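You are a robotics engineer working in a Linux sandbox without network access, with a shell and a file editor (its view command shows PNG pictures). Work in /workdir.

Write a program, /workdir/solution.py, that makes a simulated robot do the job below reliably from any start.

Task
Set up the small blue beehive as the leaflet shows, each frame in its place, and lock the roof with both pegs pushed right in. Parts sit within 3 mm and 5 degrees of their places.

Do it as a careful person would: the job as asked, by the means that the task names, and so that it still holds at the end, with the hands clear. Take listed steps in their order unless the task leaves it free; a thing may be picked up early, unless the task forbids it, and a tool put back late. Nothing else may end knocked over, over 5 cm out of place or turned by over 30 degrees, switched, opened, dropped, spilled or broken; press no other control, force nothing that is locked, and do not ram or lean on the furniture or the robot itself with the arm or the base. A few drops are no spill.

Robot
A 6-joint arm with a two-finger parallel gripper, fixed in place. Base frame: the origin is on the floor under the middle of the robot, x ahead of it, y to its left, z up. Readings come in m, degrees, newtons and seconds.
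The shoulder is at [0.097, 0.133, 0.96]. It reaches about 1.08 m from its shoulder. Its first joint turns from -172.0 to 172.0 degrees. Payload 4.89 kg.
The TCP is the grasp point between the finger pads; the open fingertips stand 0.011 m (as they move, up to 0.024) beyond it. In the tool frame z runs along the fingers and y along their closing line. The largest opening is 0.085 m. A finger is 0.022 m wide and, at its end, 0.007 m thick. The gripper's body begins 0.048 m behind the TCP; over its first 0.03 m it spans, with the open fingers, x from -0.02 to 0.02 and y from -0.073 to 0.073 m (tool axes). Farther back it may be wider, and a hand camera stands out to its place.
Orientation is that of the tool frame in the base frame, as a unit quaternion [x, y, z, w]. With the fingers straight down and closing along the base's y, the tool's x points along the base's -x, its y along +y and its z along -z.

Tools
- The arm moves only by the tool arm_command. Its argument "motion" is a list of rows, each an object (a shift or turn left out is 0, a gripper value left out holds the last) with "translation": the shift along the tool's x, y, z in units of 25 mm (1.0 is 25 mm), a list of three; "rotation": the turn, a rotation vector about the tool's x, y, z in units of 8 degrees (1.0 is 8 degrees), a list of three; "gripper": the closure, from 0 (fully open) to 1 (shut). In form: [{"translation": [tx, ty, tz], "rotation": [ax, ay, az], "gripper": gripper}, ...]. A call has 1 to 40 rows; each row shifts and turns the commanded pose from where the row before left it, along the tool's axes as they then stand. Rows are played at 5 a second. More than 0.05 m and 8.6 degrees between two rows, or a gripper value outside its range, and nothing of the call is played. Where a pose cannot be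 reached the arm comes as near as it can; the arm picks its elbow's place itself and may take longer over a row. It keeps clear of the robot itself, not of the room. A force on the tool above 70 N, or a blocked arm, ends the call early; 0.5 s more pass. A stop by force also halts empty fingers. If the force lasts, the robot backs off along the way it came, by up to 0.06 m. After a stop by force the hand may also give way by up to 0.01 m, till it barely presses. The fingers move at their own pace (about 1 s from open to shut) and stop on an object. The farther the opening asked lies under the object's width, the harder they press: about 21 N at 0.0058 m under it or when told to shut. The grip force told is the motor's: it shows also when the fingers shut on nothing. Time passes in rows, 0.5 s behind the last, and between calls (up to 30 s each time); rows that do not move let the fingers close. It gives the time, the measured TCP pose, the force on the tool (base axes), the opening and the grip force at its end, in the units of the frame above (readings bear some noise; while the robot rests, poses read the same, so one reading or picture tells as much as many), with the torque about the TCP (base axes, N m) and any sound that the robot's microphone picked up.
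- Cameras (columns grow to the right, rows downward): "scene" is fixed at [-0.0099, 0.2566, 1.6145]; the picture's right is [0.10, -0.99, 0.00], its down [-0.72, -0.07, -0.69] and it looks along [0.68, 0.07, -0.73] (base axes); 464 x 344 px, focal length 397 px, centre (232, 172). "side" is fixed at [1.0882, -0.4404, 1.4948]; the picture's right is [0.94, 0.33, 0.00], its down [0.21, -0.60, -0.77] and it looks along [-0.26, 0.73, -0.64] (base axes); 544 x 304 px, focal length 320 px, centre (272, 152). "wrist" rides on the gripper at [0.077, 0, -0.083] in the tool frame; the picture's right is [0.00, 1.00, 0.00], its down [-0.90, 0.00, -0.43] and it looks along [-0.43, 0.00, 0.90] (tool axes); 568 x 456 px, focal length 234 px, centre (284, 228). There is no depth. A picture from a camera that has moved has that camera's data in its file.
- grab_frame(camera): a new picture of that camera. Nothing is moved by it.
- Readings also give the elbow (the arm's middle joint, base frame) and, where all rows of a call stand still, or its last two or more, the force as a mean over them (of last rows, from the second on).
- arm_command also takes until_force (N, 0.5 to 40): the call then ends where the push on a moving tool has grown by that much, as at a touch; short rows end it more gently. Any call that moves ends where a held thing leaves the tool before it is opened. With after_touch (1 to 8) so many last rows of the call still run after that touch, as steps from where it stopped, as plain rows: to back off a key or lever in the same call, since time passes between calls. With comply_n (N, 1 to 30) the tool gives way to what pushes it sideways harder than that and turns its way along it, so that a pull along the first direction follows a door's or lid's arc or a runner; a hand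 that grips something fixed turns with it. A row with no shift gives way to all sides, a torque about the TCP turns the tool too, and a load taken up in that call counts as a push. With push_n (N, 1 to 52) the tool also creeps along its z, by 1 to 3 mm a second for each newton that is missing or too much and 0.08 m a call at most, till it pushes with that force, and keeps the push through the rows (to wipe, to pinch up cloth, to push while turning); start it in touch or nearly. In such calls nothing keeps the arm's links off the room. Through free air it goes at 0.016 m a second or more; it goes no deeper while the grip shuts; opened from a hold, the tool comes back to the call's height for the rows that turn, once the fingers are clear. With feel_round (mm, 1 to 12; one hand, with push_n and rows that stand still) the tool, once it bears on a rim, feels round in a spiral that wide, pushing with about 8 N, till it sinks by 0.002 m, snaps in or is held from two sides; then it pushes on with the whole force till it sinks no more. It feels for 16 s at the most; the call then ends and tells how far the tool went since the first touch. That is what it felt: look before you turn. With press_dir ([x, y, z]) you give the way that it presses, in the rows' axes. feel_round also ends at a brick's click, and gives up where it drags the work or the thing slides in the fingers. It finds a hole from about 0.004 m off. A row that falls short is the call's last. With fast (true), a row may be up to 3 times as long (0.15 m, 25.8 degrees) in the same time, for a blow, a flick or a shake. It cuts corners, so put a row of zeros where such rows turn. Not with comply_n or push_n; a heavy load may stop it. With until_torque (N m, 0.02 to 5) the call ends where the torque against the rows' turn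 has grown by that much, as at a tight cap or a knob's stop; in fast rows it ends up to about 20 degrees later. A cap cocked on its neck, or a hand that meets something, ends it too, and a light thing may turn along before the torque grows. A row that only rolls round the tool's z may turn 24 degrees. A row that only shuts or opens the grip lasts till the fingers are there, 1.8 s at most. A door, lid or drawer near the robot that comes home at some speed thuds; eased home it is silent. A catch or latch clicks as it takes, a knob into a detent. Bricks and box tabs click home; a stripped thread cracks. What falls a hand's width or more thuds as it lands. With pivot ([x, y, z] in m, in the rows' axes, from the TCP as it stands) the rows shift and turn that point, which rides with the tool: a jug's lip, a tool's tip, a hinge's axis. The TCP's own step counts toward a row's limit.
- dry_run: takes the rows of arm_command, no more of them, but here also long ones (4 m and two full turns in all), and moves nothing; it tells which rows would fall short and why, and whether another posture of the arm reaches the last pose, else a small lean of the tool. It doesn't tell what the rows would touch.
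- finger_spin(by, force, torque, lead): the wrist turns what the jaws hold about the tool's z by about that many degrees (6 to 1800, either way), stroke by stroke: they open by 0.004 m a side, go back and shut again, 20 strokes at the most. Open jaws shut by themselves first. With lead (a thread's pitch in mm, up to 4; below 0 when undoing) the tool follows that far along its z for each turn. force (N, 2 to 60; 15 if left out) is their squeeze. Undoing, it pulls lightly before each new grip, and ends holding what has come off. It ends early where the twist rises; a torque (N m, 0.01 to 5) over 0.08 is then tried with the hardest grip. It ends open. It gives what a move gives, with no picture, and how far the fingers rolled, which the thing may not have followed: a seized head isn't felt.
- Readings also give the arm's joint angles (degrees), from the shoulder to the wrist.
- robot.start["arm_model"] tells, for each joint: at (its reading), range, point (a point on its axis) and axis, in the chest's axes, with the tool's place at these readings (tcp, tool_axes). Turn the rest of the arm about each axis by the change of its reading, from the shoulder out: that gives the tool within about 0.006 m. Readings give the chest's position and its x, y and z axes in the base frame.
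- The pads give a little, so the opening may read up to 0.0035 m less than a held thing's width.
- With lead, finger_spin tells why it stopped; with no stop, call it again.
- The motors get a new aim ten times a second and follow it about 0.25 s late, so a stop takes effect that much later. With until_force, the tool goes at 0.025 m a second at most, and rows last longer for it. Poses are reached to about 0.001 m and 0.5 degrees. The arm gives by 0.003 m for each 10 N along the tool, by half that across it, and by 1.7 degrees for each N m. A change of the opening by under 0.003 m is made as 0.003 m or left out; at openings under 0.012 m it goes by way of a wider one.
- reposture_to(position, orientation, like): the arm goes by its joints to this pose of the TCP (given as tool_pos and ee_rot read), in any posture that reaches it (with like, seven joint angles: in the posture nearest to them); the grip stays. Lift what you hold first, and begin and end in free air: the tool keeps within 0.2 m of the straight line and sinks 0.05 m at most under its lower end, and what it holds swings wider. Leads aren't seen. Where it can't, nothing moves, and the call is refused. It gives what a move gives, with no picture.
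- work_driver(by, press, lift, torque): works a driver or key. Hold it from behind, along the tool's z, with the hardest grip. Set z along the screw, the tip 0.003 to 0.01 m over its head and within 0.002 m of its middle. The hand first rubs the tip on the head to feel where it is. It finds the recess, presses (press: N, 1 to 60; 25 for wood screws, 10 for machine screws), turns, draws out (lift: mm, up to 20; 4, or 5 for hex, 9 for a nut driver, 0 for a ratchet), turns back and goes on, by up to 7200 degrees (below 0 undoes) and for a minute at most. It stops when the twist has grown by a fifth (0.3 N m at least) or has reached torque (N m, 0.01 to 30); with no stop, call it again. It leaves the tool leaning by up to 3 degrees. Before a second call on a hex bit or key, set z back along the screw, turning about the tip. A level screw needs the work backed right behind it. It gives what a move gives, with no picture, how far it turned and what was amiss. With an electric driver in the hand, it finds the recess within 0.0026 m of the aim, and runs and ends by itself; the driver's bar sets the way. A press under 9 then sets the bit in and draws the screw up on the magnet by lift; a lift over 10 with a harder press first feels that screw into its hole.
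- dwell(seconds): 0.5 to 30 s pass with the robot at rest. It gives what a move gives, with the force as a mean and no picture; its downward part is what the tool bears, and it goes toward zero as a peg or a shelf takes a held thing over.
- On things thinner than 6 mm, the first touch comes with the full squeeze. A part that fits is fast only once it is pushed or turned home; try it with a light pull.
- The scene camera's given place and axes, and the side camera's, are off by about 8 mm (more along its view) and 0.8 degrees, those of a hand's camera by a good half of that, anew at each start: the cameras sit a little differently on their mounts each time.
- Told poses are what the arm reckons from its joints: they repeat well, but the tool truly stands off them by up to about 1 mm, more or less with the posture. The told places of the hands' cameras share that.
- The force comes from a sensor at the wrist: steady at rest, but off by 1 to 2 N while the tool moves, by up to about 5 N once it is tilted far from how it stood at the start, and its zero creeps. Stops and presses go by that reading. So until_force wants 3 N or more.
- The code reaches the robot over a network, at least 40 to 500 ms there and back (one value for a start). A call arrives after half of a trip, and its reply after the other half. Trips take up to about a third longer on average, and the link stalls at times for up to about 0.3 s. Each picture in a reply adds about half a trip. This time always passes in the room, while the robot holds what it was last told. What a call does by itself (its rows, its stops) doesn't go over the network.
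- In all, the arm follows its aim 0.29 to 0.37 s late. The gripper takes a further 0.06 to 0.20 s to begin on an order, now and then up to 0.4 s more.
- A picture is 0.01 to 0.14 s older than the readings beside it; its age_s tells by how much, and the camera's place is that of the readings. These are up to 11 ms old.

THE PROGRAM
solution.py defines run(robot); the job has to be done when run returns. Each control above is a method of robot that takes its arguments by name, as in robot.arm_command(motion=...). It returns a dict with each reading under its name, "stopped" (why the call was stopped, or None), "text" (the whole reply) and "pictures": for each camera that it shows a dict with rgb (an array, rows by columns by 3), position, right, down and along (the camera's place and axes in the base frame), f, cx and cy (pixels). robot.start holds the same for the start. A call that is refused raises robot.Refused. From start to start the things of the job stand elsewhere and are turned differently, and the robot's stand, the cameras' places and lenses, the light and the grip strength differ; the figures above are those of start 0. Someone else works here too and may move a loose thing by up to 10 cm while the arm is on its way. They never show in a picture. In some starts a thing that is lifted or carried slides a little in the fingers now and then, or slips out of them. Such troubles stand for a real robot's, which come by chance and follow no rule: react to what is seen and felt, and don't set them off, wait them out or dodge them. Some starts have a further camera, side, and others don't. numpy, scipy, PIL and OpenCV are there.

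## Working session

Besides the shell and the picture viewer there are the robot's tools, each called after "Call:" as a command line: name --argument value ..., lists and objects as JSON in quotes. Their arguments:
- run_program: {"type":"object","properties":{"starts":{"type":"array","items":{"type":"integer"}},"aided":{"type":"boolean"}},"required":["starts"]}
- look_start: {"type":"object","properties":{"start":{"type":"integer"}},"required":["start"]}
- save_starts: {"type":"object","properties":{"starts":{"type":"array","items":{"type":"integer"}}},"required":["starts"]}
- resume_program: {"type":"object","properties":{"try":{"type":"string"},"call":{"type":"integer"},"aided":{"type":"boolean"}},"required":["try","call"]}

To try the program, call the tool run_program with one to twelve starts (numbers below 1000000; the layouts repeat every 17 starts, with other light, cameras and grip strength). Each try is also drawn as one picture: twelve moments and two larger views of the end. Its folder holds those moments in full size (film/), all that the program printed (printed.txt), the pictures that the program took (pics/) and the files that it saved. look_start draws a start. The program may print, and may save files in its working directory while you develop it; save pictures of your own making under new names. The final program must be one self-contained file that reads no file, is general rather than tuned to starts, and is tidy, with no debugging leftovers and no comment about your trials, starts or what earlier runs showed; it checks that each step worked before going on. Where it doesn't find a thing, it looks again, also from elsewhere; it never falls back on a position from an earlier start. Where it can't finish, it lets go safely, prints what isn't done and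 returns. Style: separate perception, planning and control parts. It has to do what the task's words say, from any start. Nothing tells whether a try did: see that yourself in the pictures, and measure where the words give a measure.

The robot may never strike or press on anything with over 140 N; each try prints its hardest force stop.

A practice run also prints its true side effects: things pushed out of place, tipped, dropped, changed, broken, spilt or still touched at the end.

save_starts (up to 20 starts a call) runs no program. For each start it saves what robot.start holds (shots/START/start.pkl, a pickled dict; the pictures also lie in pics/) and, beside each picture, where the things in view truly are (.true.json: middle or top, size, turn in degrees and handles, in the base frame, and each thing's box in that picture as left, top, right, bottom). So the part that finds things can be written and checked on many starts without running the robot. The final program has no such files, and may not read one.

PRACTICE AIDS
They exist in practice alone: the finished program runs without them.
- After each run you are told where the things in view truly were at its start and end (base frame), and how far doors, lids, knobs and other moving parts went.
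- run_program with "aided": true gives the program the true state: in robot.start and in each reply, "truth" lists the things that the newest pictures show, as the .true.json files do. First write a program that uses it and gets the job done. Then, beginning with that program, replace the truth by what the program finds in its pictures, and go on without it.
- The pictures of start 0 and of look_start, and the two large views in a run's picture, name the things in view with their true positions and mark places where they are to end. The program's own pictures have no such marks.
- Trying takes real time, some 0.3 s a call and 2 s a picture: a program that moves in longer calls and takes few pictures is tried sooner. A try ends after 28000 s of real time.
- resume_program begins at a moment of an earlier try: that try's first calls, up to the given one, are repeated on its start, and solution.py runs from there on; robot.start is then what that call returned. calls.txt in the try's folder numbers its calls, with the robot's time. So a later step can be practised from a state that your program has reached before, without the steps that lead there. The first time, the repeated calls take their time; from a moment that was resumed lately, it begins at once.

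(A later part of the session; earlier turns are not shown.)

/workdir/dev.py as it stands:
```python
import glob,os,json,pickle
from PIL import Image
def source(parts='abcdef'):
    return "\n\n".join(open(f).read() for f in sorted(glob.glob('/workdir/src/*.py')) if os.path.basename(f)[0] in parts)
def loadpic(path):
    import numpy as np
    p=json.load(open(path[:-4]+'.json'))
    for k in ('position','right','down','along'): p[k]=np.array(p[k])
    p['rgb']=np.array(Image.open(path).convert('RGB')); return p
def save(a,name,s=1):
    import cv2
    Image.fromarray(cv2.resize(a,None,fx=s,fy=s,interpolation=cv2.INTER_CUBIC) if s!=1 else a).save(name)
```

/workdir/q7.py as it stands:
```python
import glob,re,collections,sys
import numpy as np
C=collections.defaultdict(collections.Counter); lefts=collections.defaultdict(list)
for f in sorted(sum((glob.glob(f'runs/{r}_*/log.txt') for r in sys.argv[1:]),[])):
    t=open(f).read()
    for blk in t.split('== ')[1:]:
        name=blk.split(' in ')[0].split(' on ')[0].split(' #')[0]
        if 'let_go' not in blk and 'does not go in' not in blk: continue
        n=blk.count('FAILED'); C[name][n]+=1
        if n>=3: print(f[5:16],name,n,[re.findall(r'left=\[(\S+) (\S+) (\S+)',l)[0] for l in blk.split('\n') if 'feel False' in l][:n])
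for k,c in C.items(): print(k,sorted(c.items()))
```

Call:
run_program --starts '[63,64,65,66,67,68,69,70,71,72,73,74]' --aided true

```text
start 63: the program ran to its end; ended at 614 s after 306 calls; force stops 0; side effects: none; picture: runs/023_start63/film.png
truly, at the start (base frame, m): red-marked honey frame middle [0.289, 0.623, 0.806], turned -45.0 degrees; pale wax frame middle [0.387, 0.525, 0.806], turned -45.0 degrees; pale wax frame middle [0.257, 0.655, 0.806], turned -45.0 degrees; red-marked honey frame middle [0.354, 0.558, 0.806], turned -45.0 degrees; frame feeder middle [0.322, 0.59, 0.806], turned -45.0 degrees; entrance gate middle [0.607, 0.065, 0.778], turned -45.0 degrees; crown board middle [0.221, 0.465, 0.766], turned -35.0 degrees; queen cage middle [0.665, -0.047, 0.779], turned -96.0 degrees; cork bung middle [0.572, 0.026, 0.763], turned 115.0 degrees; hive roof middle [0.67, 0.185, 0.811], turned -55.0 degrees; roof peg middle [0.448, 0.202, 0.76], turned 34.0 degrees; roof peg middle [0.508, 0.133, 0.76], turned -45.0 degrees; hive body middle [0.483, 0.363, 0.81], turned -45.0 degrees; hive board middle [0.456, 0.336, 0.791], turned -45.0 degrees
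truly, at the end (base frame, m): red-marked honey frame middle [0.52, 0.35, 0.819], turned -45.0 degrees; pale wax frame middle [0.47, 0.401, 0.819], turned -45.0 degrees; pale wax frame middle [0.495, 0.375, 0.819], turned -45.0 degrees; red-marked honey frame middle [0.445, 0.425, 0.819], turned -45.0 degrees; frame feeder middle [0.546, 0.324, 0.819], turned -45.0 degrees; entrance gate middle [0.444, 0.324, 0.79], turned -45.0 degrees; crown board middle [0.496, 0.375, 0.877], turned -45.0 degrees; queen cage middle [0.483, 0.388, 0.861], turned -45.0 degrees; cork bung middle [0.546, 0.324, 0.876], turned 146.0 degrees; hive roof middle [0.496, 0.377, 0.886], turned -45.0 degrees; roof peg middle [0.403, 0.36, 0.837], turned -45.0 degrees; roof peg middle [0.479, 0.284, 0.837], turned -45.0 degrees; hive body middle [0.483, 0.363, 0.81], turned -45.0 degrees; hive board middle [0.456, 0.336, 0.791], turned -45.0 degrees
the hive is set up and locked
real 752s cpu 36s

start 64: the program ran to its end; ended at 754 s after 351 calls; force stops 0; side effects: none; picture: runs/023_start64/film.png
truly, at the start (base frame, m): red-marked honey frame middle [0.395, 0.658, 0.806], turned -45.0 degrees; pale wax frame middle [0.493, 0.561, 0.806], turned -45.0 degrees; pale wax frame middle [0.363, 0.691, 0.806], turned -45.0 degrees; red-marked honey frame middle [0.46, 0.593, 0.806], turned -45.0 degrees; frame feeder middle [0.428, 0.626, 0.806], turned -45.0 degrees; entrance gate middle [0.713, 0.101, 0.778], turned -45.0 degrees; crown board middle [0.247, 0.55, 0.766], turned 109.0 degrees; queen cage middle [0.559, 0.148, 0.779], turned 85.0 degrees; cork bung middle [0.689, 0.068, 0.763], turned -121.0 degrees; hive roof middle [0.85, 0.26, 0.811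], turned -93.0 degrees; roof peg middle [0.52, 0.191, 0.76], turned -98.0 degrees; roof peg middle [0.627, 0.175, 0.76], turned -60.0 degrees; hive body middle [0.589, 0.399, 0.81], turned -45.0 degrees
truly, at the end (base frame, m): red-marked honey frame middle [0.626, 0.385, 0.819], turned -45.0 degrees; pale wax frame middle [0.576, 0.436, 0.819], turned -45.0 degrees; pale wax frame middle [0.601, 0.41, 0.819], turned -45.0 degrees; red-marked honey frame middle [0.55, 0.461, 0.819], turned -44.0 degrees; frame feeder middle [0.652, 0.36, 0.819], turned -45.0 degrees; entrance gate middle [0.551, 0.36, 0.79], turned -45.0 degrees; crown board middle [0.601, 0.41, 0.877], turned -45.0 degrees; queen cage middle [0.589, 0.424, 0.861], turned 135.0 degrees; cork bung middle [0.653, 0.359, 0.876], turned -123.0 degrees; hive roof middle [0.603, 0.411, 0.886], turned -45.0 degrees; roof peg middle [0.51, 0.394, 0.837], turned -45.0 degrees; roof peg middle [0.586, 0.318, 0.837], turned -45.0 degrees; hive body middle [0.589, 0.399, 0.81], turned -45.0 degrees; hive board middle [0.562, 0.371, 0.791], turned -45.0 degrees
honey frame in slot 4: the honey frame slipped out
the hive is set up and locked
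real 839s cpu 47s

start 65: the program ran to its end; ended at 609 s after 294 calls; force stops 0; side effects: none; picture: runs/023_start65/film.png
truly, at the start (base frame, m): red-marked honey frame middle [0.466, 0.729, 0.806], turned -45.0 degrees; pale wax frame middle [0.564, 0.631, 0.806], turned -45.0 degrees; pale wax frame middle [0.433, 0.762, 0.806], turned -45.0 degrees; red-marked honey frame middle [0.531, 0.664, 0.806], turned -45.0 degrees; frame feeder middle [0.499, 0.697, 0.806], turned -45.0 degrees; entrance gate middle [0.783, 0.171, 0.778], turned -45.0 degrees; crown board middle [0.323, 0.596, 0.766], turned -50.0 degrees; queen cage middle [0.776, 0.103, 0.779], turned 174.0 degrees; cork bung middle [0.726, 0.145, 0.763], turned 168.0 degrees; hive roof middle [0.901, 0.32, 0.811], turned -133.0 degrees; roof peg middle [0.594, 0.349, 0.76], turned -7.0 degrees; roof peg middle [0.699, 0.216, 0.76], turned -140.0 degrees
truly, at the end (base frame, m): red-marked honey frame middle [0.698, 0.455, 0.819], turned -45.0 degrees; pale wax frame middle [0.647, 0.507, 0.819], turned -45.0 degrees; pale wax frame middle [0.672, 0.481, 0.819], turned -45.0 degrees; red-marked honey frame middle [0.621, 0.532, 0.819], turned -44.0 degrees; frame feeder middle [0.724, 0.431, 0.819], turned -45.0 degrees; entrance gate middle [0.622, 0.43, 0.79], turned -44.0 degrees; crown board middle [0.673, 0.482, 0.877], turned -45.0 degrees; queen cage middle [0.66, 0.495, 0.861], turned 135.0 degrees; cork bung middle [0.723, 0.431, 0.876], turned -146.0 degrees; hive roof middle [0.672, 0.484, 0.886], turned -45.0 degrees; roof peg middle [0.58, 0.466, 0.837], turned -45.0 degrees; roof peg middle [0.656, 0.39, 0.837], turned -45.0 degrees; hive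 body middle [0.66, 0.469, 0.81], turned -45.0 degrees; hive board middle [0.633, 0.442, 0.791], turned -45.0 degrees
the hive is set up and locked
real 717s cpu 35s

start 66: the program ran to its end; ended at 783 s after 350 calls; force stops 0; side effects: none; picture: runs/023_start66/film.png
truly, at the start (base frame, m): red-marked honey frame middle [0.431, 0.623, 0.806], turned -45.0 degrees; pale wax frame middle [0.528, 0.525, 0.806], turned -45.0 degrees; pale wax frame middle [0.398, 0.656, 0.806], turned -45.0 degrees; red-marked honey frame middle [0.496, 0.558, 0.806], turned -45.0 degrees; frame feeder middle [0.463, 0.591, 0.806], turned -45.0 degrees; entrance gate middle [0.748, 0.065, 0.778], turned -45.0 degrees; crown board middle [0.343, 0.463, 0.766], turned -45.0 degrees; queen cage middle [0.822, 0.071, 0.779], turned 74.0 degrees; cork bung middle [0.645, 0.075, 0.763], turned -30.0 degrees; hive roof middle [0.923, 0.215, 0.811], turned -162.0 degrees; roof peg middle [0.58, 0.191, 0.76], turned 82.0 degrees; roof peg middle [0.693, 0.161, 0.76], turned -15.0 degrees; hive board middle [0.597, 0.336, 0.791], turned -45.0 degrees
truly, at the end (base frame, m): red-marked honey frame middle [0.662, 0.35, 0.819], turned -45.0 degrees; pale wax frame middle [0.611, 0.401, 0.819], turned -45.0 degrees; pale wax frame middle [0.636, 0.374, 0.819], turned -45.0 degrees; red-marked honey frame middle [0.586, 0.426, 0.819], turned -45.0 degrees; frame feeder middle [0.688, 0.325, 0.819], turned -45.0 degrees; entrance gate middle [0.586, 0.324, 0.79], turned -44.0 degrees; crown board middle [0.637, 0.376, 0.877], turned -45.0 degrees; queen cage middle [0.625, 0.388, 0.861], turned 136.0 degrees; cork bung middle [0.689, 0.325, 0.876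], turned 25.0 degrees; hive roof middle [0.639, 0.375, 0.886], turned -45.0 degrees; roof peg middle [0.545, 0.359, 0.837], turned -44.0 degrees; roof peg middle [0.622, 0.283, 0.837], turned -45.0 degrees; hive body middle [0.625, 0.363, 0.81], turned -45.0 degrees; hive board middle [0.597, 0.336, 0.791], turned -45.0 degrees
feeder in slot 5: the feeder slipped out
roof on the hive: the roof does not sit right
the hive is set up and locked
real 894s cpu 42s

start 67: the program ran to its end; ended at 778 s after 366 calls; force stops 0; side effects: none; picture: runs/023_start67/film.png
truly, at the start (base frame, m): red-marked honey frame middle [0.537, 0.588, 0.806], turned -45.0 degrees; pale wax frame middle [0.634, 0.49, 0.806], turned -45.0 degrees; pale wax frame middle [0.504, 0.62, 0.806], turned -45.0 degrees; red-marked honey frame middle [0.602, 0.523, 0.806], turned -45.0 degrees; frame feeder middle [0.569, 0.555, 0.806], turned -45.0 degrees; entrance gate middle [0.854, 0.03, 0.778], turned -45.0 degrees; crown board middle [0.449, 0.428, 0.766], turned -45.0 degrees; queen cage middle [0.888, -0.103, 0.779], turned -73.0 degrees; cork bung middle [0.779, 0.027, 0.763], turned -102.0 degrees; hive roof middle [0.989, 0.147, 0.811], turned 86.0 degrees; roof peg middle [0.67, 0.19, 0.76], turned 161.0 degrees; roof peg middle [0.73, 0.064, 0.76], turned -36.0 degrees; hive body middle [0.731, 0.328, 0.81], turned -45.0 degrees; hive board middle [0.704, 0.301, 0.791], turned -45.0 degrees
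truly, at the end (base frame, m): red-marked honey frame middle [0.769, 0.315, 0.819], turned -45.0 degrees; pale wax frame middle [0.718, 0.366, 0.819], turned -44.0 degrees; pale wax frame middle [0.744, 0.34, 0.819], turned -45.0 degrees; red-marked honey frame middle [0.692, 0.391, 0.819], turned -45.0 degrees; frame feeder middle [0.794, 0.289, 0.819], turned -45.0 degrees; entrance gate middle [0.693, 0.289, 0.79], turned -44.0 degrees; crown board middle [0.743, 0.34, 0.877], turned -45.0 degrees; queen cage middle [0.731, 0.352, 0.861], turned -45.0 degrees; cork bung middle [0.794, 0.29, 0.876], turned -50.0 degrees; hive roof middle [0.745, 0.341, 0.886], turned -45.0 degrees; roof peg middle [0.728, 0.249, 0.837], turned -45.0 degrees; roof peg middle [0.652, 0.324, 0.837], turned -44.0 degrees; hive body middle [0.732, 0.328, 0.81], turned -45.0 degrees; hive board middle [0.704, 0.301, 0.791], turned -45.0 degrees
left peg in: the fingers met something at the peg
the hive is set up and locked
real 853s cpu 41s

start 68: the program ran to its end; ended at 1014 s after 422 calls; force stops 0; side effects: none; picture: runs/023_start68/film.png
truly, at the start (base frame, m): red-marked honey frame middle [0.501, 0.623, 0.806], turned -45.0 degrees; pale wax frame middle [0.599, 0.525, 0.806], turned -45.0 degrees; pale wax frame middle [0.469, 0.655, 0.806], turned -45.0 degrees; red-marked honey frame middle [0.566, 0.558, 0.806], turned -45.0 degrees; frame feeder middle [0.534, 0.59, 0.806], turned -45.0 degrees; entrance gate middle [0.819, 0.065, 0.778], turned -45.0 degrees; crown board middle [0.414, 0.463, 0.766], turned -45.0 degrees; queen cage middle [1.015, 0.016, 0.747], turned 150.0 degrees; cork bung middle [0.79, 0.028, 0.763], turned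 105.0 degrees; hive roof middle [0.914, 0.248, 0.811], turned 51.0 degrees; roof peg middle [0.62, 0.25, 0.76], turned -121.0 degrees; roof peg middle [0.651, 0.18, 0.76], turned 79.0 degrees
truly, at the end (base frame, m): red-marked honey frame middle [0.733, 0.35, 0.819], turned -45.0 degrees; pale wax frame middle [0.706, 0.375, 0.819], turned -45.0 degrees; pale wax frame middle [0.682, 0.4, 0.819], turned -45.0 degrees; red-marked honey frame middle [0.656, 0.426, 0.819], turned -45.0 degrees; frame feeder middle [0.758, 0.324, 0.819], turned -45.0 degrees; entrance gate middle [0.657, 0.324, 0.79], turned -45.0 degrees; crown board middle [0.708, 0.375, 0.877], turned -45.0 degrees; queen cage middle [0.695, 0.388, 0.861], turned 135.0 degrees; cork bung middle [0.759, 0.324, 0.876], turned 118.0 degrees; hive roof middle [0.71, 0.375, 0.886], turned -45.0 degrees; roof peg middle [0.616, 0.359, 0.837], turned -45.0 degrees; roof peg middle [0.692, 0.283, 0.837], turned -45.0 degrees; hive body middle [0.696, 0.363, 0.81], turned -45.0 degrees; hive board middle [0.668, 0.336, 0.791], turned -45.0 degrees
honey frame in slot 4: the honey frame slipped out
wax frame in slot 2: the wax frame slipped out
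wax frame in slot 2: there is no way for the wax frame
wax frame in slot 3: there is no way for the wax frame
the hive is set up and locked
real 1050s cpu 73s

start 69: the program ran to its end; ended at 987 s after 452 calls; force stops 0; side effects: none; picture: runs/023_start69/film.png
truly, at the start (base frame, m): red-marked honey frame middle [0.466, 0.729, 0.806], turned -45.0 degrees; pale wax frame middle [0.564, 0.631, 0.806], turned -45.0 degrees; pale wax frame middle [0.433, 0.762, 0.806], turned -45.0 degrees; red-marked honey frame middle [0.531, 0.664, 0.806], turned -45.0 degrees; frame feeder middle [0.499, 0.697, 0.806], turned -45.0 degrees; entrance gate middle [0.783, 0.171, 0.778], turned -45.0 degrees; crown board middle [0.303, 0.634, 0.766], turned -22.0 degrees; queen cage middle [0.899, 0.033, 0.747], turned 137.0 degrees; cork bung middle [0.74, 0.148, 0.763], turned -45.0 degrees; hive roof middle [0.923, 0.272, 0.811], turned 132.0 degrees; roof peg middle [0.628, 0.305, 0.76], turned 86.0 degrees; roof peg middle [0.745, 0.286, 0.76], turned 47.0 degrees
truly, at the end (base frame, m): red-marked honey frame middle [0.697, 0.456, 0.819], turned -45.0 degrees; pale wax frame middle [0.647, 0.507, 0.819], turned -45.0 degrees; pale wax frame middle [0.671, 0.481, 0.819], turned -45.0 degrees; red-marked honey frame middle [0.621, 0.532, 0.819], turned -45.0 degrees; frame feeder middle [0.723, 0.43, 0.819], turned -45.0 degrees; entrance gate middle [0.621, 0.431, 0.79], turned -45.0 degrees; crown board middle [0.671, 0.482, 0.877], turned -45.0 degrees; queen cage middle [0.658, 0.495, 0.861], turned 135.0 degrees; cork bung middle [0.723, 0.43, 0.876], turned -25.0 degrees; hive roof middle [0.673, 0.482, 0.886], turned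 -45.0 degrees; roof peg middle [0.58, 0.466, 0.837], turned -45.0 degrees; roof peg middle [0.657, 0.389, 0.837], turned -45.0 degrees; hive body middle [0.66, 0.469, 0.81], turned -45.0 degrees; hive board middle [0.633, 0.442, 0.791], turned -45.0 degrees
crown board on the hive: the crown board does not go in
the hive is set up and locked
real 1147s cpu 54s

start 70: the program ran to its end; ended at 965 s after 398 calls; force stops 0; side effects: none; picture: runs/023_start70/film.png
truly, at the start (base frame, m): red-marked honey frame middle [0.501, 0.623, 0.806], turned -45.0 degrees; pale wax frame middle [0.599, 0.525, 0.806], turned -45.0 degrees; pale wax frame middle [0.469, 0.656, 0.806], turned -45.0 degrees; red-marked honey frame middle [0.566, 0.558, 0.806], turned -45.0 degrees; frame feeder middle [0.534, 0.591, 0.806], turned -45.0 degrees; entrance gate middle [0.819, 0.065, 0.778], turned -45.0 degrees; crown board middle [0.328, 0.506, 0.766], turned -43.0 degrees; queen cage middle [0.909, 0.039, 0.779], turned -35.0 degrees; cork bung middle [0.774, 0.108, 0.763], turned 136.0 degrees; hive roof middle [0.911, 0.254, 0.811], turned -143.0 degrees; roof peg middle [0.628, 0.173, 0.76], turned 93.0 degrees; roof peg middle [0.739, 0.144, 0.76], turned 3.0 degrees; hive body middle [0.695, 0.363, 0.81], turned -45.0 degrees; hive board middle [0.668, 0.336, 0.791], turned -45.0 degrees
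truly, at the end (base frame, m): red-marked honey frame middle [0.733, 0.349, 0.819], turned -45.0 degrees; pale wax frame middle [0.682, 0.4, 0.819], turned -45.0 degrees; pale wax frame middle [0.708, 0.375, 0.819], turned -45.0 degrees; red-marked honey frame middle [0.657, 0.426, 0.819], turned -45.0 degrees; frame feeder middle [0.758, 0.325, 0.819], turned -45.0 degrees; entrance gate middle [0.657, 0.325, 0.79], turned -44.0 degrees; crown board middle [0.707, 0.375, 0.877], turned -45.0 degrees; queen cage middle [0.694, 0.387, 0.861], turned -45.0 degrees; cork bung middle [0.758, 0.325, 0.876], turned -170.0 degrees; hive roof middle [0.709, 0.376, 0.886], turned -45.0 degrees; roof peg middle [0.616, 0.359, 0.837], turned -45.0 degrees; roof peg middle [0.693, 0.283, 0.837], turned -45.0 degrees; hive body middle [0.695, 0.363, 0.81], turned -45.0 degrees; hive board middle [0.668, 0.336, 0.791], turned -45.0 degrees
feeder in slot 5: the feeder slipped out
queen cage in the slot: the queen cage slipped out
the hive is set up and locked
real 1008s cpu 46s

start 71: the program ran to its end; ended at 720 s after 321 calls; force stops 0; side effects: none; picture: runs/023_start71/film.png
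truly, at the start (base frame, m): red-marked honey frame middle [0.36, 0.552, 0.806], turned -45.0 degrees; pale wax frame middle [0.457, 0.455, 0.806], turned -45.0 degrees; pale wax frame middle [0.327, 0.585, 0.806], turned -45.0 degrees; red-marked honey frame middle [0.425, 0.487, 0.806], turned -45.0 degrees; frame feeder middle [0.392, 0.52, 0.806], turned -45.0 degrees; entrance gate middle [0.677, -0.006, 0.778], turned -45.0 degrees; crown board middle [0.272, 0.392, 0.766], turned -45.0 degrees; queen cage middle [0.692, -0.125, 0.779], turned -104.0 degrees; cork bung middle [0.584, 0.01, 0.763], turned 77.0 degrees; hive roof middle [0.842, 0.156, 0.811], turned 88.0 degrees; roof peg middle [0.535, 0.142, 0.76], turned 29.0 degrees; roof peg middle [0.579, 0.063, 0.76], turned -45.0 degrees; hive body middle [0.554, 0.292, 0.81], turned -45.0 degrees; hive board middle [0.527, 0.265, 0.791], turned -45.0 degrees
truly, at the end (base frame, m): red-marked honey frame middle [0.591, 0.279, 0.819], turned -45.0 degrees; pale wax frame middle [0.541, 0.329, 0.819], turned -45.0 degrees; pale wax frame middle [0.566, 0.304, 0.819], turned -45.0 degrees; red-marked honey frame middle [0.515, 0.354, 0.819], turned -45.0 degrees; frame feeder middle [0.617, 0.254, 0.819], turned -44.0 degrees; entrance gate middle [0.516, 0.253, 0.79], turned -45.0 degrees; crown board middle [0.567, 0.304, 0.877], turned -45.0 degrees; queen cage middle [0.553, 0.316, 0.861], turned -45.0 degrees; hive roof middle [0.568, 0.305, 0.886], turned -45.0 degrees; roof peg middle [0.475, 0.288, 0.837], turned -45.0 degrees; roof peg middle [0.551, 0.212, 0.837], turned -45.0 degrees; hive body middle [0.554, 0.292, 0.81], turned -45.0 degrees; hive board middle [0.527, 0.265, 0.791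], turned -45.0 degrees
the hive is set up and locked
real 810s cpu 38s

start 72: the program ran to its end; ended at 758 s after 330 calls; force stops 0; side effects: none; picture: runs/023_start72/film.png
truly, at the start (base frame, m): red-marked honey frame middle [0.537, 0.658, 0.806], turned -45.0 degrees; pale wax frame middle [0.634, 0.561, 0.806], turned -45.0 degrees; pale wax frame middle [0.504, 0.691, 0.806], turned -45.0 degrees; red-marked honey frame middle [0.602, 0.593, 0.806], turned -45.0 degrees; frame feeder middle [0.569, 0.626, 0.806], turned -45.0 degrees; entrance gate middle [0.854, 0.1, 0.778], turned -45.0 degrees; crown board middle [0.449, 0.499, 0.766], turned -45.0 degrees; queen cage middle [0.957, 0.038, 0.779], turned -25.0 degrees; cork bung middle [0.851, 0.153, 0.763], turned 138.0 degrees; hive roof middle [0.957, 0.275, 0.811], turned 52.0 degrees; roof peg middle [0.611, 0.222, 0.76], turned 126.0 degrees; roof peg middle [0.691, 0.206, 0.76], turned 57.0 degrees
truly, at the end (base frame, m): red-marked honey frame middle [0.768, 0.384, 0.819], turned -45.0 degrees; pale wax frame middle [0.717, 0.435, 0.819], turned -45.0 degrees; pale wax frame middle [0.743, 0.41, 0.819], turned -45.0 degrees; red-marked honey frame middle [0.691, 0.461, 0.819], turned -45.0 degrees; frame feeder middle [0.793, 0.359, 0.819], turned -46.0 degrees; entrance gate middle [0.692, 0.36, 0.79], turned -45.0 degrees; crown board middle [0.743, 0.41, 0.877], turned -45.0 degrees; queen cage middle [0.731, 0.423, 0.861], turned -45.0 degrees; cork bung middle [0.793, 0.36, 0.876], turned 125.0 degrees; hive roof middle [0.744, 0.411, 0.886], turned -45.0 degrees; roof peg middle [0.727, 0.318, 0.837], turned -45.0 degrees; roof peg middle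 [0.651, 0.395, 0.837], turned -45.0 degrees; hive body middle [0.731, 0.398, 0.81], turned -45.0 degrees; hive board middle [0.704, 0.371, 0.791], turned -45.0 degrees
right peg in: the peg is not where it was
the hive is set up and locked
real 833s cpu 42s

start 73: the program ran to its end; ended at 1122 s after 437 calls; force stops 0; side effects: none; picture: runs/023_start73/film.png
truly, at the start (base frame, m): red-marked honey frame middle [0.501, 0.623, 0.806], turned -45.0 degrees; pale wax frame middle [0.599, 0.525, 0.806], turned -45.0 degrees; pale wax frame middle [0.469, 0.655, 0.806], turned -45.0 degrees; red-marked honey frame middle [0.566, 0.558, 0.806], turned -45.0 degrees; frame feeder middle [0.534, 0.59, 0.806], turned -45.0 degrees; entrance gate middle [0.819, 0.065, 0.778], turned -45.0 degrees; crown board middle [0.416, 0.433, 0.766], turned 134.0 degrees; queen cage middle [0.796, -0.023, 0.779], turned -109.0 degrees; cork bung middle [0.856, 0.109, 0.763], turned -146.0 degrees; hive roof middle [0.942, 0.25, 0.811], turned -51.0 degrees; roof peg middle [0.681, 0.221, 0.76], turned -140.0 degrees; roof peg middle [0.764, 0.145, 0.76], turned -129.0 degrees
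truly, at the end (base frame, m): red-marked honey frame middle [0.734, 0.35, 0.819], turned -45.0 degrees; pale wax frame middle [0.682, 0.4, 0.819], turned -45.0 degrees; pale wax frame middle [0.707, 0.375, 0.819], turned -45.0 degrees; red-marked honey frame middle [0.657, 0.427, 0.819], turned -45.0 degrees; frame feeder middle [0.759, 0.324, 0.819], turned -45.0 degrees; entrance gate middle [0.657, 0.325, 0.79], turned 135.0 degrees; crown board middle [0.709, 0.375, 0.877], turned -45.0 degrees; queen cage middle [0.695, 0.388, 0.861], turned -45.0 degrees; cork bung middle [0.759, 0.324, 0.876], turned -113.0 degrees; hive roof middle [0.71, 0.376, 0.886], turned -45.0 degrees; roof peg middle [0.617, 0.359, 0.837], turned -45.0 degrees; roof peg middle [0.692, 0.284, 0.837], turned -45.0 degrees; hive body middle [0.696, 0.364, 0.81], turned -45.0 degrees; hive board middle [0.668, 0.336, 0.791], turned -45.0 degrees
gate in its guides: the gate slipped out
honey frame in slot 4: the honey frame slipped out
wax frame in slot 3: the wax frame slipped out
the hive is set up and locked
real 1185s cpu 57s

start 74: the program ran to its end; ended at 801 s after 333 calls; force stops 0; side effects: none; picture: runs/023_start74/film.png
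truly, at the start (base frame, m): red-marked honey frame middle [0.431, 0.552, 0.806], turned -45.0 degrees; pale wax frame middle [0.528, 0.455, 0.806], turned -45.0 degrees; pale wax frame middle [0.398, 0.585, 0.806], turned -45.0 degrees; red-marked honey frame middle [0.496, 0.487, 0.806], turned -45.0 degrees; frame feeder middle [0.463, 0.52, 0.806], turned -45.0 degrees; entrance gate middle [0.748, -0.006, 0.778], turned -45.0 degrees; crown board middle [0.301, 0.385, 0.766], turned 135.0 degrees; queen cage middle [0.851, -0.053, 0.779], turned 77.0 degrees; cork bung middle [0.686, -0.045, 0.763], turned 93.0 degrees; hive roof middle [0.907, 0.134, 0.811], turned -168.0 degrees; roof peg middle [0.566, 0.08, 0.76], turned 94.0 degrees; roof peg middle [0.617, 0.029, 0.76], turned -122.0 degrees; hive body middle [0.625, 0.292, 0.81], turned -45.0 degrees; hive board middle [0.598, 0.265, 0.791], turned -45.0 degrees
truly, at the end (base frame, m): red-marked honey frame middle [0.662, 0.279, 0.819], turned -45.0 degrees; pale wax frame middle [0.611, 0.328, 0.819], turned -45.0 degrees; pale wax frame middle [0.637, 0.304, 0.819], turned -45.0 degrees; red-marked honey frame middle [0.585, 0.354, 0.819], turned -45.0 degrees; frame feeder middle [0.688, 0.253, 0.819], turned -45.0 degrees; entrance gate middle [0.586, 0.253, 0.79], turned -45.0 degrees; crown board middle [0.637, 0.304, 0.877], turned -45.0 degrees; queen cage middle [0.624, 0.317, 0.861], turned 135.0 degrees; cork bung middle [0.688, 0.252, 0.876], turned 149.0 degrees; hive roof middle [0.637, 0.306, 0.886], turned -45.0 degrees; roof peg middle [0.545, 0.289, 0.837], turned -45.0 degrees; roof peg middle [0.621, 0.213, 0.837], turned -45.0 degrees; hive body middle [0.625, 0.292, 0.81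], turned -45.0 degrees; hive board middle [0.598, 0.265, 0.791], turned -45.0 degrees
the hive is set up and locked
real 870s cpu 39s
```

```bash
cd /workdir && ls && wc -l src/*.py && cat build.py && python q7.py 023 2>&1 | tail -20
```

```text
base_explore.py
build.py
c1.py
c2.py
cal10.pkl
cap1.py
capture_base.py
d0.py
d1.py
d2.py
d3.py
dbg.py
dev.py
drop0.py
drops
exp1.py
exp2.py
exp3.py
f.sh
fake.py
g1.py
g2.py
g3.py
h1.pkl
h1.py
k0.py
k1.py
k2.py
k3.py
k4.py
k5.py
k6.py
k7.py
lay.py
lg.sh
m0.py
m1.py
m10.py
m2.py
m3.py
m4.py
m5.py
m6.py
m7.py
m8.py
m9.py
old_b.py
pics
q1.py
q10.py
q11.py
q12.py
q2.py
q3.py
q4.py
q5.py
q6.py
q7.py
q8.py
q9.py
runs
s1.py
shots
sm.py
solution.py
src
src_014
src_015
start0
t.py
t1.py
t2.py
t3.py
t4.py
t5.py
t6.py
tools.py
v
   292 src/a_geometry.py
   169 src/b_shapes.py
   312 src/c_vision.py
   211 src/d1_find.py
   166 src/d2_fallen.py
    63 src/d3_hive.py
   206 src/d4_scene.py
    86 src/e_kinematics.py
   176 src/f_clearance.py
   298 src/g_grips.py
   160 src/h_control.py
   507 src/i_job.py
  2646 total
import sys
from dev import source
s=source('abcdefghi')
if len(sys.argv)>1: s+=open('dbg.py').read()+''.join('\n'+x+'\n' for x in sys.argv[2:])
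open('solution.py','w').write(s); compile(s,'solution.py','exec')
023_start67 roof 3 [('18.3', '2.3', '49.8'), ('18.3', '1.9', '48.9'), ('18.8', '1.5', '48.5')]
023_start69 crown board 10 [('-0.1', '0.0', '8.9'), ('-0.2', '0.4', '11.5'), ('0.1', '0.2', '9.4'), ('-0.7', '-0.4', '10.3'), ('-1.1', '0.3', '11.4'), ('-1.1', '-0.1', '10.1'), ('-1.0', '-0.2', '11.6'), ('-1.3', '-0.1', '11.1'), ('-1.2', '-0.5', '9.4'), ('-1.2', '0.4', '9.9')]
023_start69 crown board 4 [('2.3', '0.5', '12.4'), ('1.7', '0.3', '11.5'), ('2.1', '0.1', '11.7'), ('1.9', '-0.2', '9.4')]
gate [(0, 13)]
honey frame [(0, 22), (1, 1), (2, 1)]
wax frame [(0, 25), (1, 1)]
feeder [(0, 11), (1, 1)]
crown board [(0, 7), (1, 2), (2, 2), (4, 1), (10, 1)]
cork [(0, 12)]
queen cage [(0, 13), (2, 1)]
roof [(0, 10), (3, 1)]
left peg [(0, 16)]
right peg [(0, 14)]
```

```bash
cd /workdir && cat src/a_geometry.py src/b_shapes.py
```

```text
"""Sets up the small beehive as its leaflet shows and locks the roof with two pegs.

Parts of the program:
  geometry    poses and convex solids
  shapes      the measures of the kit's parts and of the hand
  perception  finds the parts in pictures and fits their shapes to the edges seen
  planning    reach, clearance, and the choice of grips and viewpoints
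  control     arm and gripper moves, each checked against the readings
  job         the leaflet's steps, in their order

Lengths are in metres, angles in degrees, and poses are 4 x 4 matrices.
"""
import collections
import contextlib
import copy
import functools
import itertools

import cv2
import numpy as np
from scipy.optimize import least_squares
from scipy.spatial import ConvexHull, cKDTree
from scipy.spatial.transform import Rotation

# ======================================================================================
# Geometry
# ======================================================================================

MM = 0.001
X, Y, Z = np.eye(3)


def unit(v):
    v = np.asarray(v, float)
    return v / np.maximum(np.linalg.norm(v, axis=-1, keepdims=True), 1e-12)


def pose(position=(0, 0, 0), rotation=None):
    out = np.eye(4)
    out[:3, 3] = position
    if rotation is not None:
        out[:3, :3] = rotation
    return out


def shift(x=0.0, y=0.0, z=0.0):
    return pose((x, y, z))


def turn(axis, degrees):
    return pose(rotation=Rotation.from_rotvec(np.radians(degrees) * np.asarray(axis, float)).as_matrix())


def flat_pose(x, y, z, yaw):
    return shift(x, y, z) @ turn(Z, yaw)


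def inverse(t):
    return pose(-t[:3, :3].T @ t[:3, 3], t[:3, :3].T)


def apply(t, points):
    return np.asarray(points, float) @ t[:3, :3].T + t[:3, 3]


def twist(six):
    """The pose for a shift (m) and a rotation vector (radians)."""
    return pose(six[:3], Rotation.from_rotvec(six[3:]).as_matrix())


def untwist(t):
    return np.concatenate([t[:3, 3], Rotation.from_matrix(t[:3, :3]).as_rotvec()])


def yaw_of(t):
    return np.degrees(np.arctan2(t[1, 0], t[0, 0]))


def wrap(degrees):
    return (degrees + 180.0) % 360.0 - 180.0


def gap(a, b):
    """Distance and angle between two poses."""
    d = untwist(inverse(a) @ b)
    return np.linalg.norm(d[:3]), np.degrees(np.linalg.norm(d[3:]))


def blend(a, b, share):
    """The pose a share of the way from a to b, by a straight shift and an even turn."""
    spin = Rotation.from_matrix(a[:3, :3].T @ b[:3, :3]).as_rotvec()
    return pose(a[:3, 3] + share * (b[:3, 3] - a[:3, 3]),
                a[:3, :3] @ Rotation.from_rotvec(share * spin).as_matrix())


def tool_pose(reply):
    return pose(reply["tool_pos"], Rotation.from_quat(reply["ee_rot"]).as_matrix())


def camera_pose(picture):
    u, _, vt = np.linalg.svd(np.column_stack([picture["right"], picture["down"], picture["along"]]))
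    return pose(picture["position"], u @ vt)


class Solid:
    """A convex body, kept as its corners and as the planes that bound it."""

    def __init__(self, corners):
        self.corners = np.asarray(corners, float)
        hull = ConvexHull(self.corners)
        self.planes = hull.equations[np.unique(np.round(hull.equations, 6), axis=0, return_index=True)[1]]
        self.triangles = self.corners[hull.simplices]
        self.low, self.middle, self.high = self.corners.min(0), self.corners.mean(0), self.corners.max(0)
        self.radius = np.linalg.norm(self.corners - self.middle, axis=1).max()

    def hides(self, eye, points, margin):
        """Which of the points lie behind the solid, grown by the margin, as seen from the eye."""
        start = self.planes[:, :3] @ eye + self.planes[:, 3] - margin
        rate = (points - eye) @ self.planes[:, :3].T
        rate[np.abs(rate) < 1e-12] = 1e-12
        cross = -start / rate
        enter = np.where(rate < 0, cross, 0.0).max(1)
        leave = np.where(rate > 0, cross, 1.0).min(1)
        return np.maximum(enter, 0.0) < np.minimum(leave, 1.0)

    def distance(self, points):
        """A lower bound of each point's distance from the solid; below zero inside it."""
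        planes = (self.planes[:, :3] @ points.T + self.planes[:, 3:]).max(0)
        beyond = np.maximum(np.maximum(self.low - points, points - self.high), 0)
        return np.where(planes > 0, np.maximum(planes, np.sqrt(np.einsum("ij,ij->i", beyond, beyond))), planes)

    def surface(self, spacing):
        """The corners, and points all over the faces about this far apart."""
        points = [self.corners]
        for a, b, c in self.triangles:
            count = int(np.ceil(2 * np.linalg.norm([a - b, b - c, c - a], axis=1).max() / spacing))
            i, j = np.triu_indices(count + 1)
            points.append(a + np.outer(i / count, b - a) + np.outer(1 - j / count, c - a))
        points = np.vstack(points)
        cells = np.unique(np.floor(points / spacing).astype(int), axis=0, return_index=True)[1]
        return points[np.union1d(cells, np.arange(len(self.corners)))]


def box(xs, ys, zs):
    """A solid box from its limits in millimetres."""
    return Solid(MM * np.array(list(itertools.product(xs, ys, zs)), float))


class Shape:
    """A rigid part as the camera meets it: points along its edges and the solids that hide things.

    All measures are given in millimetres, in the part's own frame.
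    """

    CONVEX, CONCAVE, SMOOTH, FINE = range(4)

    def __init__(self, spacing):
        self.spacing = spacing
        self.solids = []
        self.rows = []
        self.tags = []
        self.straight = np.zeros((0, 2, 3))

    def edge(self, a, b, normal, other, kind=CONVEX, tag=""):
        """A straight edge between the faces with these two outward normals."""
        a, b = np.array(a, float), np.array(b, float)
        length = np.linalg.norm(b - a)
        count = max(1, int(round(length / self.spacing)))
        for share in (np.arange(count) + 0.5) / count:
            self.rows.append([*(MM * (a + share * (b - a))), *unit(b - a), *unit(normal), *unit(other),
                              kind, len(self.tags)])
        self.tags.append(tag)
        if kind == self.CONVEX and length > 10:
            self.straight = np.vstack([self.straight, [[MM * a, MM * b]]])

    def outline(self, corners, normal, tag="", kind=CONVEX):
        """The closed outline of a mark or a hole on a face. A fine one shows only from well in front of the face."""
        for a, b in zip(corners, np.roll(corners, -1, 0)):
            self.edge(a, b, normal, normal, kind, tag)

    def ring(self, centre, axis, radius, solid_side=False, tag=""):
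        """A round edge on the face that the axis stands on."""
        axis = np.array(axis, float)
        u = unit(np.cross(axis, X if abs(axis[0]) < 0.9 else Y))
        v = np.cross(axis, u)
        count = max(24, int(2 * np.pi * radius / self.spacing))
        for angle in np.arange(count) * 2 * np.pi / count:
            out = np.cos(angle) * u + np.sin(angle) * v
            self.rows.append([*(MM * (np.array(centre) + radius * out)), *np.cross(axis, out), *axis,
                              *(out if solid_side else axis), self.CONVEX, len(self.tags)])
        self.tags.append(tag)

    def block(self, xs, ys, zs, skip=(), tag="", inset=0.0):
        """A box with its edges, but for those of the faces named in skip, such as "-z".

        The inset is the radius of rounded edges; they are then taken at the middle of the rounding.
        """
        limits = np.array([xs, ys, zs], float)
        self.solids.append(box(*(limits + 0.3 * inset * np.array([1, -1]))))
        for along in range(3):
            i, j = (along + 1) % 3, (along + 2) % 3
            for si, sj in itertools.product((0, 1), repeat=2):
                if "-+"[si] + "xyz"[i] in skip or "-+"[sj] + "xyz"[j] in skip:
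                    continue
                ni, nj = np.eye(3)[i] * (2 * si - 1), np.eye(3)[j] * (2 * sj - 1)
                ends = np.zeros((2, 3))
                ends[:, along] = limits[along] + inset * np.array([1, -1])
                ends[:, i], ends[:, j] = limits[i, si], limits[j, sj]
                self.edge(*(ends - 0.3 * inset * (ni + nj)), ni, nj, tag=tag)

    def rod(self, a, b, radius, ends, tag=""):
        """A cylinder from a to b with its contours; ends gives the radius of each end's round edge, if it shows."""
        a, b = np.array(a, float), np.array(b, float)
        axis = unit(b - a)
        u = unit(np.cross(axis, X if abs(axis[0]) < 0.9 else Y))
        v = np.cross(axis, u)

        def out(angle):
            return np.cos(angle) * u + np.sin(angle) * v

        step = 2 * np.pi / 36
        for angle in np.arange(36) * step:
            self.edge(a + radius * out(angle), b + radius * out(angle),
                      out(angle - step / 2), out(angle + step / 2), self.SMOOTH, tag)
        for end, sign, end_radius in zip((a, b), (-1, 1), ends):
            if end_radius:
                self.ring(end, sign * axis, end_radius, True, tag)
        self.solids.append(Solid([MM * (end + radius * out(angle)) for end in (a, b)
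                                  for angle in np.arange(12) * np.pi / 6]))

    def finish(self):
        table = np.array(self.rows).reshape(-1, 14)
        self.points, self.tangents, self.normals, self.others = np.split(table[:, :12], 4, axis=1)
        self.kinds, self.edges = table[:, 12].astype(int), table[:, 13].astype(int)
        self.point_tags = np.array(self.tags)[self.edges]
        self.corners = np.vstack([solid.corners for solid in self.solids])
        self.middle = (self.corners.min(0) + self.corners.max(0)) / 2
        self.top = np.array([*self.middle[:2], self.corners[:, 2].max()])
        self.radius = np.linalg.norm(self.corners - self.middle, axis=1).max()
        return self

    def only(self, *tags):
        """The same part with only the edges that bear these tags."""
        part = Shape(self.spacing)
        part.solids, part.tags = self.solids, self.tags
        part.rows = [row for row in self.rows if self.tags[row[-1]] in tags]
        return part.finish()

    def surface(self):
        return np.vstack([solid.surface(2.5 * self.spacing * MM) for solid in self.solids])

    def facing(self, eye):
        """Which edge points are turned towards an eye given in the part's frame."""
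        sight = unit(eye - self.points)
        one = np.einsum("ij,ij->i", sight, self.normals)
        two = np.einsum("ij,ij->i", sight, self.others)
        return np.select([self.kinds == self.CONVEX, self.kinds == self.CONCAVE, self.kinds == self.FINE],
                         [np.maximum(one, two) > 0.05, np.minimum(one, two) > 0.05, one > 0.45], one * two <= 0)


def hidden(eye, points, bodies, margin=-0.25 * MM):
    """Which points are hidden from the eye by any of the bodies, each a list of solids with a pose."""
    out = np.zeros(len(points), bool)
    if len(points) == 0:
        return out
    for solids, at in bodies:
        back = inverse(at)
        local_eye, local = apply(back, eye), apply(back, points)
        rays = unit(local - local_eye)
        for solid in solids:
            to_middle = solid.middle - local_eye
            near = ~out & (to_middle @ to_middle - (rays @ to_middle) ** 2 < (solid.radius + abs(margin)) ** 2)
            if near.any():
                out[near] = solid.hides(local_eye, local[near], margin)
    return out


def room_at(points, bodies, enough=10 * MM):
    """How far each point is from the nearest of the bodies, but at most `enough`; below zero inside one."""
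    room = np.full(len(points), enough)
    for solids, at in bodies:
        local = apply(inverse(at), points)
        for solid in solids:
            near = ((local > solid.low - enough) & (local < solid.high + enough)).all(1)
            room[near] = np.minimum(room[near], solid.distance(local[near]))
    return room


def apart(shape, one, other):
    """How far a part moves at most between two poses."""
    return np.linalg.norm(apply(one, shape.corners) - apply(other, shape.corners), axis=1).max()
# ======================================================================================
# Shapes
# ======================================================================================

def rectangle(x, y, z, middle=0.0):
    return np.array([(middle - x, -y, z), (middle + x, -y, z), (middle + x, y, z), (middle - x, y, z)], float)


def hive_shape():
    """Origin under the middle of the rim; x to the right and y to the back, as seen from the entrance."""
    shape = Shape(3)
    for side in (-1, 1):
        shape.solids += [box((side * 90, side * 102), (-67, 67), (12, 116)),
                         box((-102, 102), (side * 61, side * 67), (12, 116)),
                         box((-102, 102), (side * 55, side * 67), (12, 98))]
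        shape.edge((-102, side * 67, 116), (102, side * 67, 116), Z, side * Y, tag="rim")
        shape.edge((side * 102, -67, 116), (side * 102, 67, 116), Z, side * X, tag="rim")
        shape.edge((-90, side * 61, 116), (90, side * 61, 116), Z, -side * Y, tag="inside")
        shape.edge((side * 90, -61, 116), (side * 90, 61, 116), Z, -side * X, tag="inside")
        shape.edge((-82, side * 55, 98), (82, side * 55, 98), Z, -side * Y, tag="inside")
        for end in (-1, 1):
            shape.edge((side * 102, end * 67, 12), (side * 102, end * 67, 116), side * X, end * Y, tag="corner")
            for x in (12, 24, 48, 60):
                shape.edge((side * x, end * 55, 98), (side * x, end * 55, 103), -end * Y, -end * Y, tag="inside")
        shape.edge((side * 33, -67, 12), (side * 102, -67, 12), -Y, Z, Shape.CONCAVE, "foot")
        shape.ring((side * 54, -67, 86), -Y, 4.5, tag="hole")
        shape.solids += [box((side * 25.3, side * 32), (-80, -67), (12, 40)),
                         box((side * 19, side * 32), (-80, -77), (12, 40))]
        shape.edge((side * 32, -80, 12), (side * 32, -80, 39.5), -Y, side * X, tag="guide")
        shape.edge((side * 19, -80, 12), (side * 19, -80, 39.5), -Y, -side * X, tag="guide")
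        shape.edge((side * 32, -80, 40), (side * 32, -67, 40), Z, side * X, tag="guide")
        shape.edge((side * 19, -80, 12), (side * 32, -80, 12), -Y, Z, Shape.CONCAVE, "guide")
        shape.block(sorted((side * 102, side * 118)), (-50, 50), (56, 68), skip=("+-"[side > 0] + "x",), tag="wood")
    shape.block((-102, 102), (-100, 67), (0, 12), skip=("+y", "-z"), tag="wood")
    return shape.finish()


def frame_shape(kind):
    """Origin in the middle of the top; y along the top bar."""
    shape = Shape(3)
    if kind == "feeder":
        shape.block((-11, 11), (-60, 60), (-12, 0), skip=("-z",), tag="bar")
        shape.block((-11, 11), (-48, 48), (-85, -12), skip=("+z",), tag="body")
        shape.outline(rectangle(8, 45, -1), Z, "mark")
    else:
        shape.block((-11, 11), (-60, 60), (-12, 0), tag="bar")
        shape.block((-9, 9), (-48, 48), (-85, -12), skip=("+z",), tag="body")
    if kind == "honey":
        shape.outline(rectangle(7, 35, 0), Z, "mark")
    return shape.finish()


def rack_shape():
    """The rack that the frames come in. Origin under its middle; x along the row of frames."""
    shape = Shape(4)
    for side in (-1, 1):
        shape.block((-115, 115), sorted((side * 55, side * 67)), (0, 85), skip=("-z",))
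        shape.solids.append(box((-75, 75), (side * 55, side * 67), (85, 90)))
    return shape.finish()


def board_shape():
    """The board that the kit is laid out on. Origin in the middle of its top."""
    shape = Shape(8)
    shape.block((-420, 420), (-165, 165), (-12, 0), skip=("-z",))
    return shape.finish()


def gate_shape():
    shape = Shape(2)
    shape.block((-24, 24), (-4, 4), (0, 52), tag="plate")
    for side, x in itertools.product((-1, 1), (-11, 0, 11)):
        corners = np.array([(x + dx, 4 * side, z) for dx, z in ((-3, 2), (3, 2), (3, 10), (-3, 10))])
        shape.outline(corners, side * Y, "hole", Shape.FINE)
    return shape.finish()


def holder_shape():
    """The stand that the gate comes in, in the gate's frame. It also has a socket for the queen cage."""
    shape = Shape(3)
    shape.block((-29, 71), (-26, 26), (0, 22), skip=("-z", "+x"))
    shape.solids = [box((-29, 71), (-26, -4.5), (0, 22)), box((-29, 71), (4.5, 26), (0, 22)),
                    box((-29, -25), (-26, 26), (0, 22)), box((25, 71), (-26, 26), (0, 22))]
    shape.block((71, 106), (-26, 26), (0, 40), skip=("-z",))
    shape.outline(rectangle(6, 16.2, 40, 89), Z, "socket")
    return shape.finish()


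def crown_shape():
    shape = Shape(2.5)
    shape.block((-102, 102), (-67, 67), (5, 11), skip=("-z",), tag="board")
    shape.outline(rectangle(6, 16, 11, -18), Z, "slot")
    shape.ring((72, 0, 11), Z, 10.5, tag="hole")
    shape.rod((23, 0, 17.5), (23, 0, 28.5), 10, (9.7, 9.7), "knob")
    shape.solids += [box((17, 29), (-6, 6), (11, 18)), box((-89, 89), (-60, 60), (0, 5))]
    return shape.finish()


def cork_shape():
    shape = Shape(2)
    shape.rod((0, 0, 9), (0, 0, 23), 14, (13.8, 13), "head")
    shape.rod((0, 0, 0), (0, 0, 9), 9.3, (8.5, None), "stub")
    return shape.finish()


def cork_section():
    """The outline that the cork shows from above when it lies on its side."""
    shape = Shape(2)
    shape.solids = cork_shape().solids
    shape.outline(np.array([(x * side, 0, z) for side in (1, -1)
                            for x, z in ((8.5, 0), (9.3, 9), (14, 9), (14, 23))[::side]]), Y)
    return shape.finish()


def cage_shape():
    shape = Shape(2)
    shape.block((-8, 8), (-18, 18), (40, 54), tag="head", inset=0.8)
    shape.block((-5, 5), (-15, 15), (0, 40), skip=("+z",), tag="body")
    return shape.finish()


def peg_shape():
    """Origin on the axis, where the pin leaves the head; y along the pin."""
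    shape = Shape(1.5)
    shape.block((-8, 8), (-24, 0), (-8, 8), tag="head", inset=1.5)
    shape.rod((0, 0, 0), (0, 18, 0), 3.7, (None, None), "pin")
    shape.ring((0, 21, 0), Y, 2, True, "pin")
    shape.solids.append(box((-2, 2), (18, 21), (-2, 2)))
    return shape.finish()


def roof_shape():
    shape = Shape(4)
    shape.block((-110, 110), (-75, 75), (0, 78), skip=("+z",), tag="wall")
    shape.solids.append(Solid(MM * np.array([(x, y, z) for x in (-114, 114)
                                             for y, z in ((-81, 78), (81, 78), (0, 100))])))
    for side in (-1, 1):
        slope = (0, side * 22, 81)
        shape.edge((-114, side * 81, 78), (114, side * 81, 78), slope, -Z, tag="top")
        for end in (-1, 1):
            shape.edge((end * 114, side * 81, 78), (end * 114, 0, 100), slope, end * X, tag="top")
        shape.ring((side * 54, -75, 11), -Y, 4.5, tag="front")
    shape.ring((0, -75, 50), -Y, 18, tag="front")
    shape.block((-50, 50), (-8, 8), (98, 118), tag="handle", inset=1.5)
    return shape.finish()


WIDEST = 0.085


def fingertip(opening):
    """How far the fingertips stand beyond the TCP."""
    return -0.0329 + np.sqrt(0.0571 ** 2 - (opening / 2 - 0.006) ** 2)


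@functools.cache
def hand_solids(millimetres):
    """The gripper at an opening, in the tool frame: pad, bracket and two links for each finger, then the palm."""
    half, tip = millimetres / 2, fingertip(millimetres * MM) / MM
    solids = []
    for side in (-1, 1):
        for corners in (
                [(11, half, tip), (11, half + 7, tip), (11, half, tip - 38), (11, half + 7, tip - 38)],
                [(7.5, half + 7, tip - 5), (7.5, half + 14, tip - 7), (7.5, half + 7, tip - 45), (7.5, half + 15, tip - 45)],
                [(20, half + 2, tip - 46), (20, half + 7, tip - 41), (20, half + 14, tip - 45), (20, 5, -80), (20, 20, -84)],
                [(14, half + 7, tip - 45), (14, half + 25, tip - 44), (14, half + 31, tip - 52), (14, 20, -88),
                 (14, 56 + 0.4 * half, -88)]):
            solids.append(Solid(MM * np.array([(sign * x, side * y, z) for x, y, z in corners for sign in (-1, 1)])))
    return solids + [box((-30, 30), (-22, 22), (-90, -62))]
```

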